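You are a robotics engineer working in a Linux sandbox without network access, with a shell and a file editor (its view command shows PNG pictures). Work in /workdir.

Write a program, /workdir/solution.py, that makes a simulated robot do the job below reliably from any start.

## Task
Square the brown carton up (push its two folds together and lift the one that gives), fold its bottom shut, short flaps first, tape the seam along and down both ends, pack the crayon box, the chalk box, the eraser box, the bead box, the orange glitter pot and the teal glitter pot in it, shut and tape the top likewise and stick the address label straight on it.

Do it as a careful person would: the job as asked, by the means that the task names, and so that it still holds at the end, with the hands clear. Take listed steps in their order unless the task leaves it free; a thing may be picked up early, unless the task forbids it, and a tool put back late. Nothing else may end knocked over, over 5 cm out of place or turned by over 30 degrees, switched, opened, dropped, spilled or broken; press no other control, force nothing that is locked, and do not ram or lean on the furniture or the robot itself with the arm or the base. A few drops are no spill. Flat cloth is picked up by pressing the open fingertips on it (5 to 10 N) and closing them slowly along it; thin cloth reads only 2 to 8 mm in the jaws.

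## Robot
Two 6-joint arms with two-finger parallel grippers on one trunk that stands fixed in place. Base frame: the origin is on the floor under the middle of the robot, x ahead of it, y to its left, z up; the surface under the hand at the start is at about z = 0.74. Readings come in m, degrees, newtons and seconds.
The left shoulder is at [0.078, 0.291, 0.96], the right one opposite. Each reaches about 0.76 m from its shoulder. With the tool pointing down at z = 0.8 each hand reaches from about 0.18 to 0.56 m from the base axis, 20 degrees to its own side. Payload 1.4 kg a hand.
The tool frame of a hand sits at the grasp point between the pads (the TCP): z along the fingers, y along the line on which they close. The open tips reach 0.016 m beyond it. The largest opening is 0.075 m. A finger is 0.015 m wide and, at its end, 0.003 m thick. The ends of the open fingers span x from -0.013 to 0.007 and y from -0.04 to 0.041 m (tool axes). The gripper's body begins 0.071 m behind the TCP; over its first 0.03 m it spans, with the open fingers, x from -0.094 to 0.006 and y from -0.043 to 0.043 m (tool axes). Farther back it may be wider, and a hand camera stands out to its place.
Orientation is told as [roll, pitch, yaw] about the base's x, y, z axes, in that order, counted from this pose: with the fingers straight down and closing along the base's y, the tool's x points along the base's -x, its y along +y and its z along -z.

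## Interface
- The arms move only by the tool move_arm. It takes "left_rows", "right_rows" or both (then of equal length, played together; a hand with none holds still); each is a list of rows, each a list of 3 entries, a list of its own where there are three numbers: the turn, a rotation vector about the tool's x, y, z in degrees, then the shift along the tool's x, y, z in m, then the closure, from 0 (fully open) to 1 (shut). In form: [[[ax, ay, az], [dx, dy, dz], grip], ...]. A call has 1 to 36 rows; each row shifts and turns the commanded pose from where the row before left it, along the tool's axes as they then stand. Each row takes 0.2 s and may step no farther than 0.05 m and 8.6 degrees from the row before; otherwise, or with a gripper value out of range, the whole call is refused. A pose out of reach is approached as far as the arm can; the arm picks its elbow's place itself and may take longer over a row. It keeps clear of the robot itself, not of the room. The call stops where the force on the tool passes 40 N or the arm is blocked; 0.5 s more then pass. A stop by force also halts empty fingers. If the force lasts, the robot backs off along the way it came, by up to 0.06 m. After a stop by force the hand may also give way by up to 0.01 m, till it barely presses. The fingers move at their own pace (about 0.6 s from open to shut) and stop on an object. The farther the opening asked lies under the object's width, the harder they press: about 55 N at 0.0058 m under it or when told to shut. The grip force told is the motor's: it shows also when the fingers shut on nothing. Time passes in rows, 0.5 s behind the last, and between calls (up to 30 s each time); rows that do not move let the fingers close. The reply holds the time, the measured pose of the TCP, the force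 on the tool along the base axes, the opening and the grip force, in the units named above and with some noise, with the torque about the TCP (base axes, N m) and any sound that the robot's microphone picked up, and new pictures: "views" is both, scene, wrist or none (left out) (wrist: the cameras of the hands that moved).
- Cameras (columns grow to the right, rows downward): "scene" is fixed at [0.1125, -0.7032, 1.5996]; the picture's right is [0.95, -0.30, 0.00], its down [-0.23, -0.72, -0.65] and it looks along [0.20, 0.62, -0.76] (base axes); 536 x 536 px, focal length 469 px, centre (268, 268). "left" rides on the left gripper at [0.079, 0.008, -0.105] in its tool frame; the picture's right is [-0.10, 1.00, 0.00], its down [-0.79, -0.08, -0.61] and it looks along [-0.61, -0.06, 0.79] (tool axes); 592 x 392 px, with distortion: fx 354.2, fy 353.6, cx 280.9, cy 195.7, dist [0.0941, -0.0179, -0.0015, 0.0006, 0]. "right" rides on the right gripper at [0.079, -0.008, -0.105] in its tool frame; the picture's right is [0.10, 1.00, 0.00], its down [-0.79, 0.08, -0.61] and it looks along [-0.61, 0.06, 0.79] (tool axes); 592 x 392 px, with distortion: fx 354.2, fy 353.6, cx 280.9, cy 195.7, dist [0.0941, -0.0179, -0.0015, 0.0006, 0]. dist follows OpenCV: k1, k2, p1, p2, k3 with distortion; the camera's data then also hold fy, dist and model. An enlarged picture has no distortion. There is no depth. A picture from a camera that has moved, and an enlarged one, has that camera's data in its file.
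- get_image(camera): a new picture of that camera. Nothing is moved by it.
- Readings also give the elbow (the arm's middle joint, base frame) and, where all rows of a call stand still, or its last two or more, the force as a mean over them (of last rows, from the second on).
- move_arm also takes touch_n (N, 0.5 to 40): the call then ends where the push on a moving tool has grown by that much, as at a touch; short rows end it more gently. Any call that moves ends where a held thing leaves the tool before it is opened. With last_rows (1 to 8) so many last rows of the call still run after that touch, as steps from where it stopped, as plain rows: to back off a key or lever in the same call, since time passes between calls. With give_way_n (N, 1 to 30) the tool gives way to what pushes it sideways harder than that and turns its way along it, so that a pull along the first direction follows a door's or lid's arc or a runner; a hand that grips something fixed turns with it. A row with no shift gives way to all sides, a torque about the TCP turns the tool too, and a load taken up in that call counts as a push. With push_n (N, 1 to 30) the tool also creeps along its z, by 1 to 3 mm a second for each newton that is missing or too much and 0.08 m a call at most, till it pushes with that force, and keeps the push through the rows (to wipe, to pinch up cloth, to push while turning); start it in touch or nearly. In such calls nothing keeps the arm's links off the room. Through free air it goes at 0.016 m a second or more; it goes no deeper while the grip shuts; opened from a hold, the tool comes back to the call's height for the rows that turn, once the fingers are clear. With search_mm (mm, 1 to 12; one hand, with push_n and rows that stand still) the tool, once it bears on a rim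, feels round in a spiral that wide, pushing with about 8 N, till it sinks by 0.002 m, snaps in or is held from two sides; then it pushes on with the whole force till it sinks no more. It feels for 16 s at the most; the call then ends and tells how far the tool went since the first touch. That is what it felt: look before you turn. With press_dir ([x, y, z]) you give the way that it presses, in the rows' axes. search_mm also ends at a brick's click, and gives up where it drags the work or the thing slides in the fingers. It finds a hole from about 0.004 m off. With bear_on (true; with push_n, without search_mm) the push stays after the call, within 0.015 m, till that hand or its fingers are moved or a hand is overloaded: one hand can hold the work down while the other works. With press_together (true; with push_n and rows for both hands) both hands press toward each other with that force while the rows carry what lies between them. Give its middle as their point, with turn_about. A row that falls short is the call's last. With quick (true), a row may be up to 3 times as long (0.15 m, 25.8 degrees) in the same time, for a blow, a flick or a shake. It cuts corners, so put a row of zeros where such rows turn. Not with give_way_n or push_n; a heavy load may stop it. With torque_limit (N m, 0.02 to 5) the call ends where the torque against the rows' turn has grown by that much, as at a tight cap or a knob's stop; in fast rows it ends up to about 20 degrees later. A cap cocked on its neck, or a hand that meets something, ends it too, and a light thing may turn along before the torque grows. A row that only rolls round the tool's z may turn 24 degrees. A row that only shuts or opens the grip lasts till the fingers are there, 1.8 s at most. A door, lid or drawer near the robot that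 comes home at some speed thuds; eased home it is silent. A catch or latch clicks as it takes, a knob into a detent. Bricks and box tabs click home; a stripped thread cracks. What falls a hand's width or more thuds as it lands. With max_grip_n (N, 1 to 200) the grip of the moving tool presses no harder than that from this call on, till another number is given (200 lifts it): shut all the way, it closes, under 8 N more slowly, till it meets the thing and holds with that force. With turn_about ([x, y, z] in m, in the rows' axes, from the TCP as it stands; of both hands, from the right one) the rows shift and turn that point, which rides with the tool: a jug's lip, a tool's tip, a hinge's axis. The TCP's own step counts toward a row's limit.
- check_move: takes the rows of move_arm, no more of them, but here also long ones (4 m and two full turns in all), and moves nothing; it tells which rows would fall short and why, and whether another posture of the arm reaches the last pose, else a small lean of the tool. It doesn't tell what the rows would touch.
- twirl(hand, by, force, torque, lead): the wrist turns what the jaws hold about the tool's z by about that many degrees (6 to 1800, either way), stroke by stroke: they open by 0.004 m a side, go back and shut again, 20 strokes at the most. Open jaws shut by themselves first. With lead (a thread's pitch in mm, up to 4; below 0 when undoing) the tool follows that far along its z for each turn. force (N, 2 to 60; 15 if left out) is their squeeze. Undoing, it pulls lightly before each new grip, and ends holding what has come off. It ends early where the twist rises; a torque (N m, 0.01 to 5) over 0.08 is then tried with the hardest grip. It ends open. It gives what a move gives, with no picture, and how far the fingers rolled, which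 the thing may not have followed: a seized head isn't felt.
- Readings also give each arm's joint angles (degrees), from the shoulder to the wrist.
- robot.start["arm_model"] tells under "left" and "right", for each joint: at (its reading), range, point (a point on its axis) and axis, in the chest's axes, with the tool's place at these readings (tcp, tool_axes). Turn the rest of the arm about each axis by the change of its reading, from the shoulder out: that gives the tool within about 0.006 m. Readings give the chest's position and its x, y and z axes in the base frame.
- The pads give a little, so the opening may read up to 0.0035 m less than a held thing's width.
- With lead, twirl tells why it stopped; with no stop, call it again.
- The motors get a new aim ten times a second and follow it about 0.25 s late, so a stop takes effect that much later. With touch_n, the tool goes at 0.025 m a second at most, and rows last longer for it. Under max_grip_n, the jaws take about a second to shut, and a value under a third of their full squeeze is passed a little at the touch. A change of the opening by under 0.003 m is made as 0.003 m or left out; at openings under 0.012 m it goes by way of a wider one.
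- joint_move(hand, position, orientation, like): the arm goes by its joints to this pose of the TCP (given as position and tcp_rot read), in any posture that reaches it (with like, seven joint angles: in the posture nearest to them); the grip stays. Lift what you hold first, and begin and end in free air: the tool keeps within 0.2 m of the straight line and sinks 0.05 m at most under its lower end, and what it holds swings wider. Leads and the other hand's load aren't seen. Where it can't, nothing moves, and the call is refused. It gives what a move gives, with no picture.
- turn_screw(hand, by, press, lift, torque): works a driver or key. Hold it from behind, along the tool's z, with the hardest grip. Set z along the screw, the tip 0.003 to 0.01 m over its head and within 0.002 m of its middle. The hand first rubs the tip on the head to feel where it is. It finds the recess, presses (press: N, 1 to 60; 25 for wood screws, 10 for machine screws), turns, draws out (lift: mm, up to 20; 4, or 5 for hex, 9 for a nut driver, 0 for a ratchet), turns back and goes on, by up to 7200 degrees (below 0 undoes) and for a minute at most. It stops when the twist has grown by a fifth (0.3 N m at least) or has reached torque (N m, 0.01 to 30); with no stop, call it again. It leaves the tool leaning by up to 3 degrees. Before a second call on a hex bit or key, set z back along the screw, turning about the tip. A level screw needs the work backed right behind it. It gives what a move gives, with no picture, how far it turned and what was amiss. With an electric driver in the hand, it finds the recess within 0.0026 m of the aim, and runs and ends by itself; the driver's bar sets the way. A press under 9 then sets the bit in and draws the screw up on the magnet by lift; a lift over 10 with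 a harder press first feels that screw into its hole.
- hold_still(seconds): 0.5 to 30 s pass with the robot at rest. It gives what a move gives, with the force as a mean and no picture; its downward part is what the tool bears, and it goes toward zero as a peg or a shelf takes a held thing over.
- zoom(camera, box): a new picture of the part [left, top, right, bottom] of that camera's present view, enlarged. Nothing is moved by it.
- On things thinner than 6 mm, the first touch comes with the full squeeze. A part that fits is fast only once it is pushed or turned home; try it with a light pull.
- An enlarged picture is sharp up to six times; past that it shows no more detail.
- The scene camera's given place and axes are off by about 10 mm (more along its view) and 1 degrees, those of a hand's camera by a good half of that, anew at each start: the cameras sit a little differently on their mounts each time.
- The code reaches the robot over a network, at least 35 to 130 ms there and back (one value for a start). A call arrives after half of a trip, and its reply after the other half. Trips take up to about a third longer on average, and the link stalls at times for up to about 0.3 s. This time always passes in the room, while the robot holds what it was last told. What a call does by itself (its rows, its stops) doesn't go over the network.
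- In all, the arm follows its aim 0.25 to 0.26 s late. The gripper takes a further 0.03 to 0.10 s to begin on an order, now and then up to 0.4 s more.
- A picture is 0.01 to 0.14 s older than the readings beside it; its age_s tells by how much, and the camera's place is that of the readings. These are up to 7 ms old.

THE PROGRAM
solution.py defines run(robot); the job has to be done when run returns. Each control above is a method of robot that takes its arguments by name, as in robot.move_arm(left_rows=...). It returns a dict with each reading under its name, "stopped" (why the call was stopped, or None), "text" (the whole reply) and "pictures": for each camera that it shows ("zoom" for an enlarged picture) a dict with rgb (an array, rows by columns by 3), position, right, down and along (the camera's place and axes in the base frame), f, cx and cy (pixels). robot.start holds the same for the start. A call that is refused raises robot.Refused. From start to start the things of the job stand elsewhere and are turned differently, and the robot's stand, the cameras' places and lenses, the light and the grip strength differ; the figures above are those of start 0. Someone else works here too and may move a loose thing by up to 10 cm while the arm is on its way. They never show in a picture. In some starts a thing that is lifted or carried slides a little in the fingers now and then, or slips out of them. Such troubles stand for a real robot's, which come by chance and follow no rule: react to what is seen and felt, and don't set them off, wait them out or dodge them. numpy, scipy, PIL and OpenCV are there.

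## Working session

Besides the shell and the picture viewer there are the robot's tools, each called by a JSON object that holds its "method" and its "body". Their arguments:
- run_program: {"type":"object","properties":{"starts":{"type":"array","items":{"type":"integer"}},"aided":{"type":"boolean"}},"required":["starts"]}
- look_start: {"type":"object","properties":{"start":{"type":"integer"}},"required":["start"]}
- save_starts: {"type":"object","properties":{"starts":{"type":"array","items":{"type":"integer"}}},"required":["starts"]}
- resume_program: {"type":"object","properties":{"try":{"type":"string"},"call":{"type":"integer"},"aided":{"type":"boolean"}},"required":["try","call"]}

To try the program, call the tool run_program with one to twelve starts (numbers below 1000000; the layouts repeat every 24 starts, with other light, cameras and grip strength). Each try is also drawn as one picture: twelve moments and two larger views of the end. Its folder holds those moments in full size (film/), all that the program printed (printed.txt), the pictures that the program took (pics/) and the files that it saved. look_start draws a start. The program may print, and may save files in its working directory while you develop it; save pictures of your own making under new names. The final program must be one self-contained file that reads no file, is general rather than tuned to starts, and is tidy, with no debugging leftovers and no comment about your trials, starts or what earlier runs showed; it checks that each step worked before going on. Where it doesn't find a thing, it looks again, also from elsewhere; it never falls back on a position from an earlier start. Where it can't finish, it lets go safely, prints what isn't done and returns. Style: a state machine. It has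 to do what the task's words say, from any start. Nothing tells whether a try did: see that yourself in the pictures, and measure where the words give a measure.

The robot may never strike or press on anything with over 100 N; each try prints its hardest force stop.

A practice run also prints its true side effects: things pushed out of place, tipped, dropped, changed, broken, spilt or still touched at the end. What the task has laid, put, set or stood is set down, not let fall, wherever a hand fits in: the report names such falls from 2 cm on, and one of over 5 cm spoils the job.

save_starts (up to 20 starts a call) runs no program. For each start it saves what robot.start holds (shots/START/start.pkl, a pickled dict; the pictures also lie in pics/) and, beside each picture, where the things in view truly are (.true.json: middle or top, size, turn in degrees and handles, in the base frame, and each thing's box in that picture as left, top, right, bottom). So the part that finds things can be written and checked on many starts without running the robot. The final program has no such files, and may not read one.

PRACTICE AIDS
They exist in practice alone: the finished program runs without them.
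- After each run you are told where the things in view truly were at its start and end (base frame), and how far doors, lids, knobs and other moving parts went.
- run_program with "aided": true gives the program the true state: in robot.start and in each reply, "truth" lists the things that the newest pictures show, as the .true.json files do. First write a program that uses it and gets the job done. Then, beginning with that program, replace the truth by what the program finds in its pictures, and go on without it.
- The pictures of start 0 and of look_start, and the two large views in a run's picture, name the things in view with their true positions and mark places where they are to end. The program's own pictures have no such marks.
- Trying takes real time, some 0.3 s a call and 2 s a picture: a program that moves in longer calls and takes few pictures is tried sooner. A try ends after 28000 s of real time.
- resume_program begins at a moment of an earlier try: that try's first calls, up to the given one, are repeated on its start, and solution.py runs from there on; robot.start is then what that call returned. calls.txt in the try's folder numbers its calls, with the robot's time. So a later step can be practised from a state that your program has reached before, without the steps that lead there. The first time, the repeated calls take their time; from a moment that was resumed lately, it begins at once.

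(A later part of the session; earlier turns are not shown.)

View /workdir/tmp/m.png

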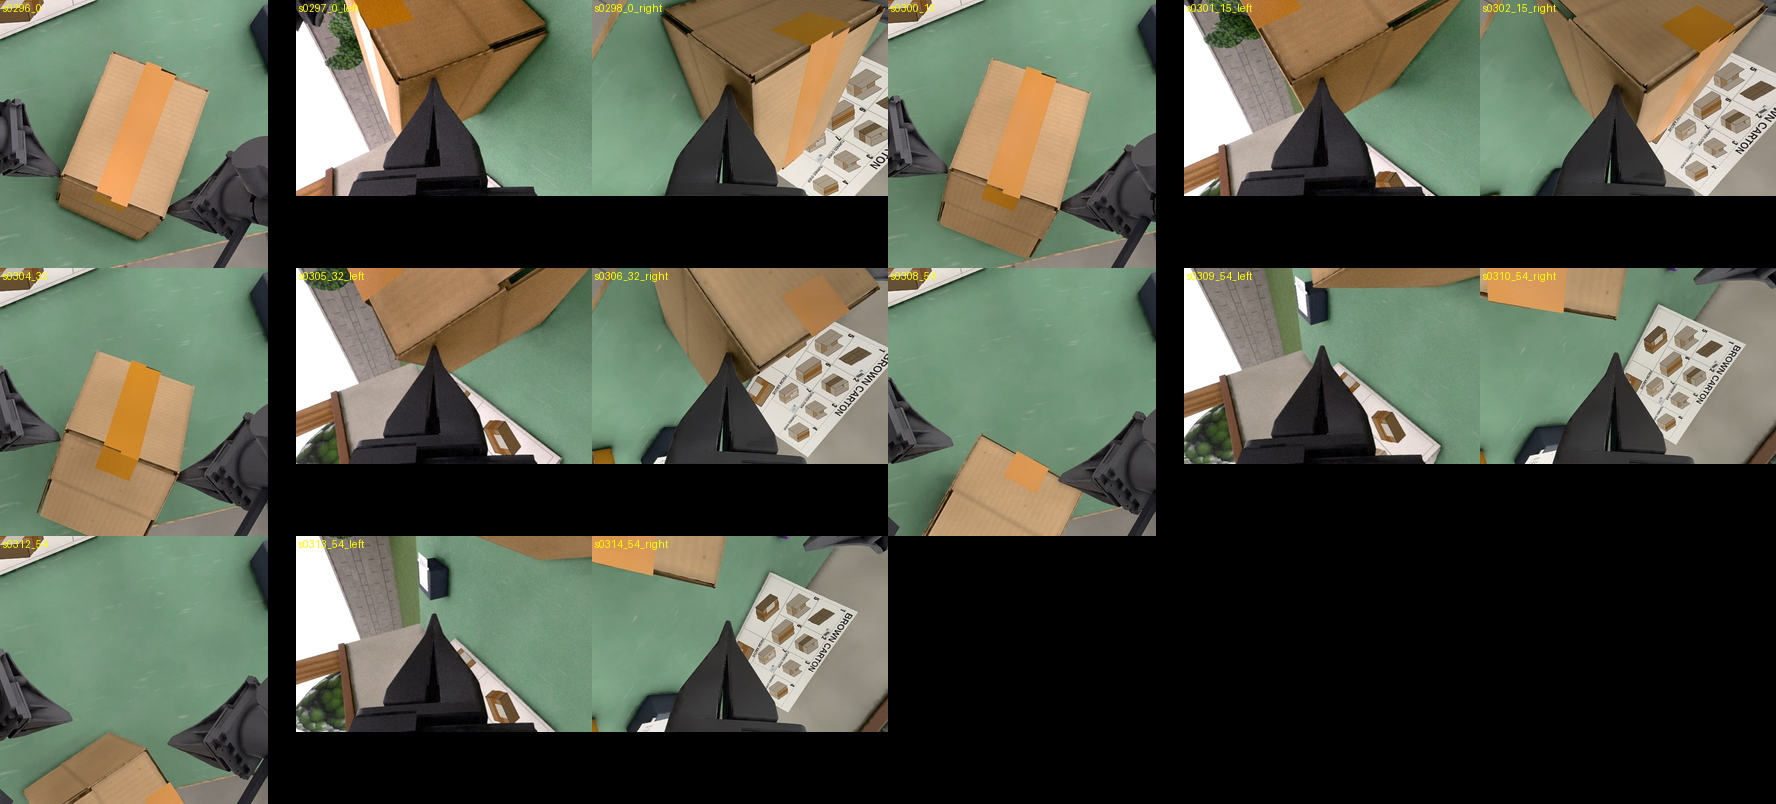

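```bash
cd /workdir; wc -l src/*.py; cat src/g4_turn.py
```

```text
   159 src/a_head.py
   225 src/b_arm.py
   155 src/c_cam.py
   403 src/d_body.py
   172 src/e_flat.py
    71 src/f_carton.py
   179 src/g1_square.py
   218 src/g2_flaps.py
   159 src/g3_tape.py
    39 src/g4_turn.py
   172 src/g5_pack.py
   140 src/g6_label.py
   349 src/g7_see.py
   405 src/h_job.py
  2846 total


# ---------------------------------------------------------------- turning the carton over

AXLE = vec(-.085, 0, .02)


def axle_height(carton, angle):
    """How high the axle is while the carton, turned end over end by this much, touches the table."""
    corners = carton.pose.local(corners_of(carton.hull)) - AXLE
    return -(corners @ rot(Y, angle).T)[:, 2].min()


def turn_over(body, carton):
    """Two fingertips on the long walls make an axle. Lifted by it the carton swings onto its end, and led
    on with a little weight it rolls over the edge onto its bottom."""
    ground = level(*carton.pose.p[:2], TABLE, carton.pose.yaw)
    inward = ground.R[:, 1]
    angles = np.array([0, 15, 32, 54, 54, 64, 76, 88, 98, 108, 120, 140, 160, 180])
    lifts = np.array([0, 0, 0, .015, .015] + [-.005] * 8 + [-.002])
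    heights = np.array([axle_height(carton, angle) for angle in angles])
    rolled = np.cumsum(np.r_[0, heights[1:] * np.radians(np.diff(np.clip(angles, 60, 118)))])
    along = AXLE[0] + rolled + (-2 * AXLE[0] - rolled[-1]) * np.minimum(angles / 54, 1)
    axles = ground @ np.c_[along, 0 * along, heights + lifts]
    sweep = block(ground, (-.3, -SHORT / 2 - SKIN, 0), (.2, SHORT / 2 + SKIN, .3))
    ways = {}
    for hand in HANDS:
        points = axles + SIDE[hand] * (SHORT / 2 + SKIN + .005) * inward
        keys = [0, 3, 7, 10, 13]
        turning = Slerp(keys, Rotation.from_matrix(
            smoothest(body.rooms(hand, points[keys], [TABLE_TOP] + body.surroundings, [[sweep]] * len(keys)))))
        ways[hand] = [tip_at(point, turning(k).as_matrix()) for k, point in enumerate(points)]
        body.approach(hand, ways[hand][0].shifted(.02 * SIDE[hand] * inward), 1, 0)
    left, right = ways["left"], ways["right"]
    body.move(left[0], right[0], speed=.04)
    body.move([-6 * inward] * 2, [6 * inward] * 2); dbg(0)
    for k in range(1, len(angles)):
        body.move(left[k], right[k], speed=.08); dbg(angles[k])
    body.move([FREE, left[-1].shifted(.025 * inward)], [FREE, right[-1].shifted(-.025 * inward)], speed=.06)
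```

```bash
cd /workdir; cat src/a_head.py src/b_arm.py
```

```text
"""Erect, tape, pack, close and label a carton with two soft arms.

The job is a state machine (class Job). The arms first calibrate themselves on the flat carton.
Lengths are in metres, angles in degrees, places in the robot's base frame.
"""
import re
from collections import Counter, namedtuple

import cv2
import numpy as np
from scipy import ndimage
from scipy.optimize import least_squares
from scipy.spatial.transform import Rotation, Slerp

X, Y, Z = np.eye(3)
HANDS = ("left", "right")
SIDE = {"left": 1.0, "right": -1.0}
TABLE = 0.74


class Trouble(Exception):
    """A step did not work and could not be put right."""


# ---------------------------------------------------------------- geometry

def vec(*numbers):
    return np.array(numbers, float)


def norm(v):
    return float(np.linalg.norm(v))


def unit(v):
    return np.asarray(v, float) / (np.linalg.norm(v, axis=-1, keepdims=True) + 1e-12)


def dot(a, b):
    return (a * b).sum(-1)


def sin(degrees):
    return np.sin(np.radians(degrees))


def cos(degrees):
    return np.cos(np.radians(degrees))


def angle_of(x, y):
    return np.degrees(np.arctan2(y, x))


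def heading(v):
    return float(angle_of(v[0], v[1]))


def wrap(angle, period=360.0):
    return (angle + period / 2) % period - period / 2


def rot(axis, degrees):
    x, y, z = unit(axis)
    cross = np.array([[0, -z, y], [z, 0, -x], [-y, x, 0]])
    return np.eye(3) + sin(degrees) * cross + (1 - cos(degrees)) * cross @ cross


def rotvec(R):
    return np.degrees(Rotation.from_matrix(R).as_rotvec())


def from_rotvec(v):
    return rot(v, norm(v))


def axes(z, x=None, y=None):
    """Right-handed axes from the z axis and a hint for one of the others."""
    z = unit(z)
    y = unit(np.cross(z, x)) if x is not None else unit(np.asarray(y, float) - np.dot(y, z) * z)
    return np.column_stack([np.cross(y, z), y, z])


class Pose(namedtuple("Pose", "p R")):
    """A place and a turn. `a @ b` chains poses, `a @ points` maps points out of the frame."""

    def __matmul__(self, other):
        if isinstance(other, Pose):
            return Pose(self.p + self.R @ other.p, self.R @ other.R)
        return self.p + np.asarray(other, float) @ self.R.T

    def inverse(self):
        return Pose(-self.R.T @ self.p, self.R.T)

    def local(self, points):
        return (np.asarray(points, float) - self.p) @ self.R

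    def shifted(self, by):
        return Pose(self.p + by, self.R)

    def turned(self, R, about):
        return Pose(about + R @ (self.p - about), R @ self.R)

    def toward(self, other, part):
        turn = from_rotvec(part * rotvec(self.R.T @ other.R))
        return Pose(self.p + part * (other.p - self.p), self.R @ turn)

    @property
    def yaw(self):
        return heading(self.R[:, 0])


def stack(poses):
    return Pose(np.array([pose.p for pose in poses]), np.array([pose.R for pose in poses]))


def level(x, y, z, yaw):
    return Pose(vec(x, y, z), rot(Z, yaw))


Block = namedtuple("Block", "pose half")


def block(frame, low, high):
    """The box between two corners of a frame."""
    low, high = np.asarray(low, float), np.asarray(high, float)
    return Block(Pose(frame @ ((low + high) / 2), frame.R), np.abs(high - low) / 2)


def moved(box, frame):
    return Block(frame @ box.pose, box.half)


def distance_to(box, points):
    beyond = np.abs(box.pose.local(points)) - box.half
    return np.linalg.norm(np.maximum(beyond, 0), axis=-1) + np.minimum(beyond.max(-1), 0)


def corners_of(box):
    return box.pose @ (vec(*[(x, y, z) for x in (-1, 1) for y in (-1, 1) for z in (-1, 1)]) * box.half)


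def gap(box, others):
    """The least distance between the corners of one box and the others, or theirs and it."""
    return min(distance_to(a, corners_of(b)).min() for other in others for a, b in ((box, other), (other, box)))


def near(frame, other, distance, turn):
    return norm((frame.p - other.p)[:2]) < distance and abs(wrap(frame.yaw - other.yaw)) < turn


def inside(corners, points):
    """How far points lie inside a convex outline."""
    sides = unit(np.roll(corners, -1, 0) - corners)
    return dot(points[..., None, :2] - corners, sides[:, ::-1] * vec(-1, 1)).min(-1)


BASE = level(0, 0, 0, 0)


# ---------------------------------------------------------------- the arms

DOWN = np.diag([-1.0, 1.0, -1.0])
TIP = vec(-0.003, 0, 0.016)
WIDEST = 0.075
LIMITS = vec((-148, 173), (-88, 118), (2, 175), (-88, 88), (2, 178), (-118, 118))
FRICTION = vec(0.25, 1.05, 0.9, 1.05, 0.95, 0.9)
WIND_UP = 0.075
STIFFNESS = np.radians(vec(80, 80, 80, 10, 10, 10))

# An arm's errors: joint zeros, shift and tilt of its foot, sag of four joints under their load,
# shift and tilt of its camera. The usual values, and how far they may lie from them.
USUAL_ERRORS = vec(0, 0, .3, 1.2, .8, 0, .006, 0, 0, 0, -.8, 0, .06, .04, .45, .9, 0, 0, 0, 0, 0, 0)
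ERROR_SPREAD = vec(.3, .8, .6, 1.5, 1.5, 6, .006, .005, .005, .5, .6, .3, .06, .08, .2, .4,
                   .005, .005, .005, .45, .45, .45)

# Balls that cover the hand, in the tool's axes: x, y, z, radius.
FINGER_BALLS = vec((-.003, .002, .008, .008), (-.002, .004, -.008, .008), (-.017, .004, -.009, .008),
                   (-.005, .008, -.026, .011), (-.029, .007, -.028, .011), (-.008, .012, -.05, .014),
                   (-.042, .011, -.045, .013), (-.063, .011, -.055, .012), (-.082, .011, -.061, .011))
TIP_BALLS = [9, 10, 11, 18, 19, 20]
PALM_BALLS = vec(*[(x, y, -.086, .017) for x in (-.009, -.044, -.079) for y in (-.031, 0, .031)],
                 (-.044, 0, -.125, .036), (-.082, 0, -.118, .018), (.018, 0, -.122, .011),
                 (.046, 0, -.12, .011), (.082, 0, -.116, .021))


def chain(hand, q):
    """Tool places, tool axes, points along the links and joint loads for rows of joint angles."""
    s = SIDE[hand]
    q = np.atleast_2d(q)[:, :, None]
    out = cos(q[:, 0]) * X - s * sin(q[:, 0]) * Y
    across = np.cross(Z, out)

    def pitched(angle):
        return cos(angle) * out - sin(angle) * Z, sin(angle) * out + cos(angle) * Z

    shoulder = vec(.06, .3 * s, .96) + .02 * out
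    elbow = shoulder + .264 * pitched(q[:, 1])[1]
    ahead, above = pitched(q[:, 1] + q[:, 2] - 90)
    wrist = elbow + .245 * ahead + .06 * above
    link, up = pitched(q[:, 1] + q[:, 2] + q[:, 3] - 90)
    knuckle = wrist + .074 * link
    swing, roll = s * (q[:, 4] - 90), -s * q[:, 5]
    z = cos(swing) * link + sin(swing) * across
    side = cos(swing) * across - sin(swing) * link
    x = sin(roll) * side - cos(roll) * up
    p = knuckle + .1663 * z + .044 * x
    masses = [(1, 1.47, (shoulder + elbow) / 2), (2, .98, (elbow + wrist) / 2),
              (3, .47, .3 * wrist + .7 * knuckle), (4, 1.0, knuckle + .052 * z)]
    joints = [(1, shoulder, across), (2, elbow, across), (3, wrist, across), (4, knuckle, s * up)]
    loads = [sum((np.cross(middle - at, -9.81 * mass * Z) * axis).sum(1)
                 for link_number, mass, middle in masses if link_number >= number)
             for number, at, axis in joints]
    links = [shoulder, elbow, elbow + .06 * above, wrist, knuckle, knuckle + .055 * up]
    return p, np.stack([x, np.cross(z, x), z], -1), np.stack(links, 1), np.stack(loads, 1)


def joint_angles(hand, pose):
    """The joint angles (elbow up) of one or many tool poses; beyond reach the elbow leaves its range."""
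    s = SIDE[hand]
    x, z = pose.R[..., 0], pose.R[..., 2]
    knuckle = pose.p - .1663 * z - .044 * x - vec(.06, .3 * s, .96)
    out = unit(knuckle * vec(1, 1, 0))
    across = np.cross(Z, out)
    link = unit(z - dot(z, across)[..., None] * across)
    wrist = knuckle - .074 * link - .02 * out
    upper, fore = .264, np.hypot(.245, .06)
    span = (dot(wrist, wrist) - upper ** 2 - fore ** 2) / (2 * upper * fore)
    bend = np.degrees(np.arccos(np.clip(span, -1, 1)))
    q2 = angle_of(wrist[..., 2], dot(wrist, out)) - angle_of(upper + fore * cos(bend), fore * sin(bend))
    q3 = bend + angle_of(.245, .06) - 100 * np.maximum(span - 1, 0)
    q4 = wrap(angle_of(dot(link, out), -link[..., 2]) - q2 - q3 + 90)
    q5 = 90 + s * angle_of(dot(z, link), dot(z, across))
    under = np.cross(across, link)
    q6 = -s * angle_of(dot(under, x), dot(np.cross(under, x), z))
    return np.stack([-s * angle_of(out[..., 0], out[..., 1]), q2, q3, q4, q5, q6], -1)


def levers(hand, q, point):
    """Joint torques (rows) for a newton along each base axis (columns) at a point of the tool."""
    p, R, _, _ = chain(hand, q + .01 * np.vstack([np.zeros(6), np.eye(6)]))
    places = p + R @ point
    return (places[1:] - places[0]) / np.radians(.01)


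def room_in_joints(q):
    """Degrees left to the nearest joint stop, to a straight elbow or to a locked wrist."""
    q = np.asarray(q)
    stops = np.minimum(q - LIMITS[:, 0], LIMITS[:, 1] - q).min(-1)
    return np.minimum(stops, np.minimum((q[..., 2] - 24) / 2, 78 - np.abs(q[..., 4] - 90)))


def foot_error(hand, errors):
    foot, tilt = vec(.06, .3 * SIDE[hand], .919), from_rotvec(errors[9:12])
    return Pose(foot - tilt @ foot + errors[6:9], tilt)


def joint_errors(hand, q, errors):
    return errors[:6] + np.pad(errors[12:16] * chain(hand, q)[3], ((0, 0), (1, 1)))


def true_chain(hand, q, errors):
    """Where the tool and the links really are at these motor angles."""
    p, R, links, _ = chain(hand, q + joint_errors(hand, q, errors))
    foot = foot_error(hand, errors)
    return foot @ p, foot.R @ R, foot @ links


def read_pose(reply, hand):
    turn = Rotation.from_euler("xyz", reply[hand + "_tcp_rot"], degrees=True).as_matrix()
    return Pose(np.array(reply[hand + "_position"], float), turn @ DOWN)


def pointing(toward, tilt, roll=0.0):
    """Tool axes: straight down, then tilted so that the fingers point toward a heading, then rolled."""
    return rot(Z, toward) @ rot(Y, -tilt) @ DOWN @ rot(Z, roll)


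def tip_at(point, R):
    """The tool pose that puts the middle between the fingertips at a point."""
    return Pose(np.asarray(point, float) - R @ TIP, R)


def drawn_back(pose, distance):
    return pose.shifted(-distance * pose.R[:, 2])


def closure(width):
    return float(np.clip(1 - width / WIDEST, 0, 1))


class Arm:
    """One arm: its calibration, its last readings and what it was last told."""

    def __init__(self, hand, reply):
        self.hand = hand
        self.errors = USUAL_ERRORS.copy()
        self.sent = read_pose(reply, hand)
        self.q = self.aim = joint_angles(hand, self.sent)
        self.lead = self.bias = np.zeros(6)
        self.force = np.zeros(3)
        self.carry()
        self.width = reply[hand + "_gripper_width"]
        self.grip = closure(self.width)
        picture = reply["pictures"][hand]
        self.mount = self.sent.inverse() @ Camera(picture).pose

    def read(self, reply):
        self.q = joint_angles(self.hand, read_pose(reply, self.hand))
        self.width = reply[self.hand + "_gripper_width"]

    def carry(self, held=None, balls=np.zeros((0, 4)), weight=0.0, weight_at=np.zeros(3)):
        """Note what the hand holds: its frame in the tool's axes, balls that cover it and its weight."""
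        frame = BASE if held is None else held
        self.held, self.load = held, np.c_[frame @ balls[:, :3], balls[:, 3]]
        self.weight, self.weight_at, self.presses_at = weight, frame @ weight_at, TIP

    @property
    def pinching(self):
        return self.grip == 1 and self.width > .0012

    def pose_at(self, q):
        p, R, _ = true_chain(self.hand, q, self.errors)
        return Pose(p[0], R[0])

    @property
    def strain(self):
        """How far each motor is behind its command."""
        return self.aim + self.lead + self.bias - self.q

    def bias_for(self, q, force):
        """How far beyond these angles the soft motors must be sent to bear the load and press."""
        if not self.weight and not force.any():
            return np.zeros(6)
        return (levers(self.hand, q, self.presses_at) @ force
                + levers(self.hand, q, self.weight_at)[:, 2] * self.weight) / STIFFNESS

    def force_for(self, deflection):
        """The force at the pressing point that best explains so much give in the motors."""
        per_newton = levers(self.hand, self.q, self.presses_at) / STIFFNESS[:, None]
        return np.linalg.lstsq(per_newton / FRICTION[:, None], deflection / FRICTION, rcond=None)[0]

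    @property
    def felt(self):
        """The force with which the hand presses."""
        return self.force_for(self.strain - self.bias_for(self.q, np.zeros(3)))

    @property
    def wanting(self):
        """The further force that would bring the hand to its aim."""
        return self.force_for(self.aim - self.q + WIND_UP * self.strain)

    @property
    def pose(self):
        return self.pose_at(self.q - WIND_UP * self.strain)

    @property
    def aimed(self):
        return self.pose_at(self.aim)

    @property
    def tip(self):
        return self.pose @ TIP

    def angles(self, pose):
        """The motor angles that really bring the tool to a pose, or to each of a stack of poses."""
        foot = foot_error(self.hand, self.errors).inverse()
        q = joint_angles(self.hand, Pose(foot @ pose.p, foot.R @ pose.R))
        return q - joint_errors(self.hand, q.reshape(-1, 6), self.errors).reshape(q.shape)

    def room(self, *poses):
        return float(room_in_joints(self.angles(stack(poses))).min())

    def balls(self, q, width=None):
        """Middles (rows by balls by 3) and radii of balls that cover the arm and its load."""
        p, R, links = true_chain(self.hand, q, self.errors)
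        finger = FINGER_BALLS + vec(0, (self.width if width is None else width) / 2, 0, 0)
        tool = np.vstack([finger, finger * vec(1, -1, 1, 1), PALM_BALLS, self.load])
        spots = [(0, 1, .5, .05), (0, 1, .8, .05), (1, 2, .3, .06), (2, 3, .25, .04), (2, 3, .5, .04),
                 (2, 3, .75, .04), (2, 3, 1, .045), (3, 4, 1, .038), (4, 5, 1, .04)]
        along = np.stack([links[:, a] + part * (links[:, b] - links[:, a]) for a, b, part, _ in spots], 1)
        middles = np.concatenate([along, p[:, None] + np.einsum("nij,kj->nki", R, tool[:, :3])], 1)
        return middles, np.r_[[spot[3] for spot in spots], tool[:, 3]]
```

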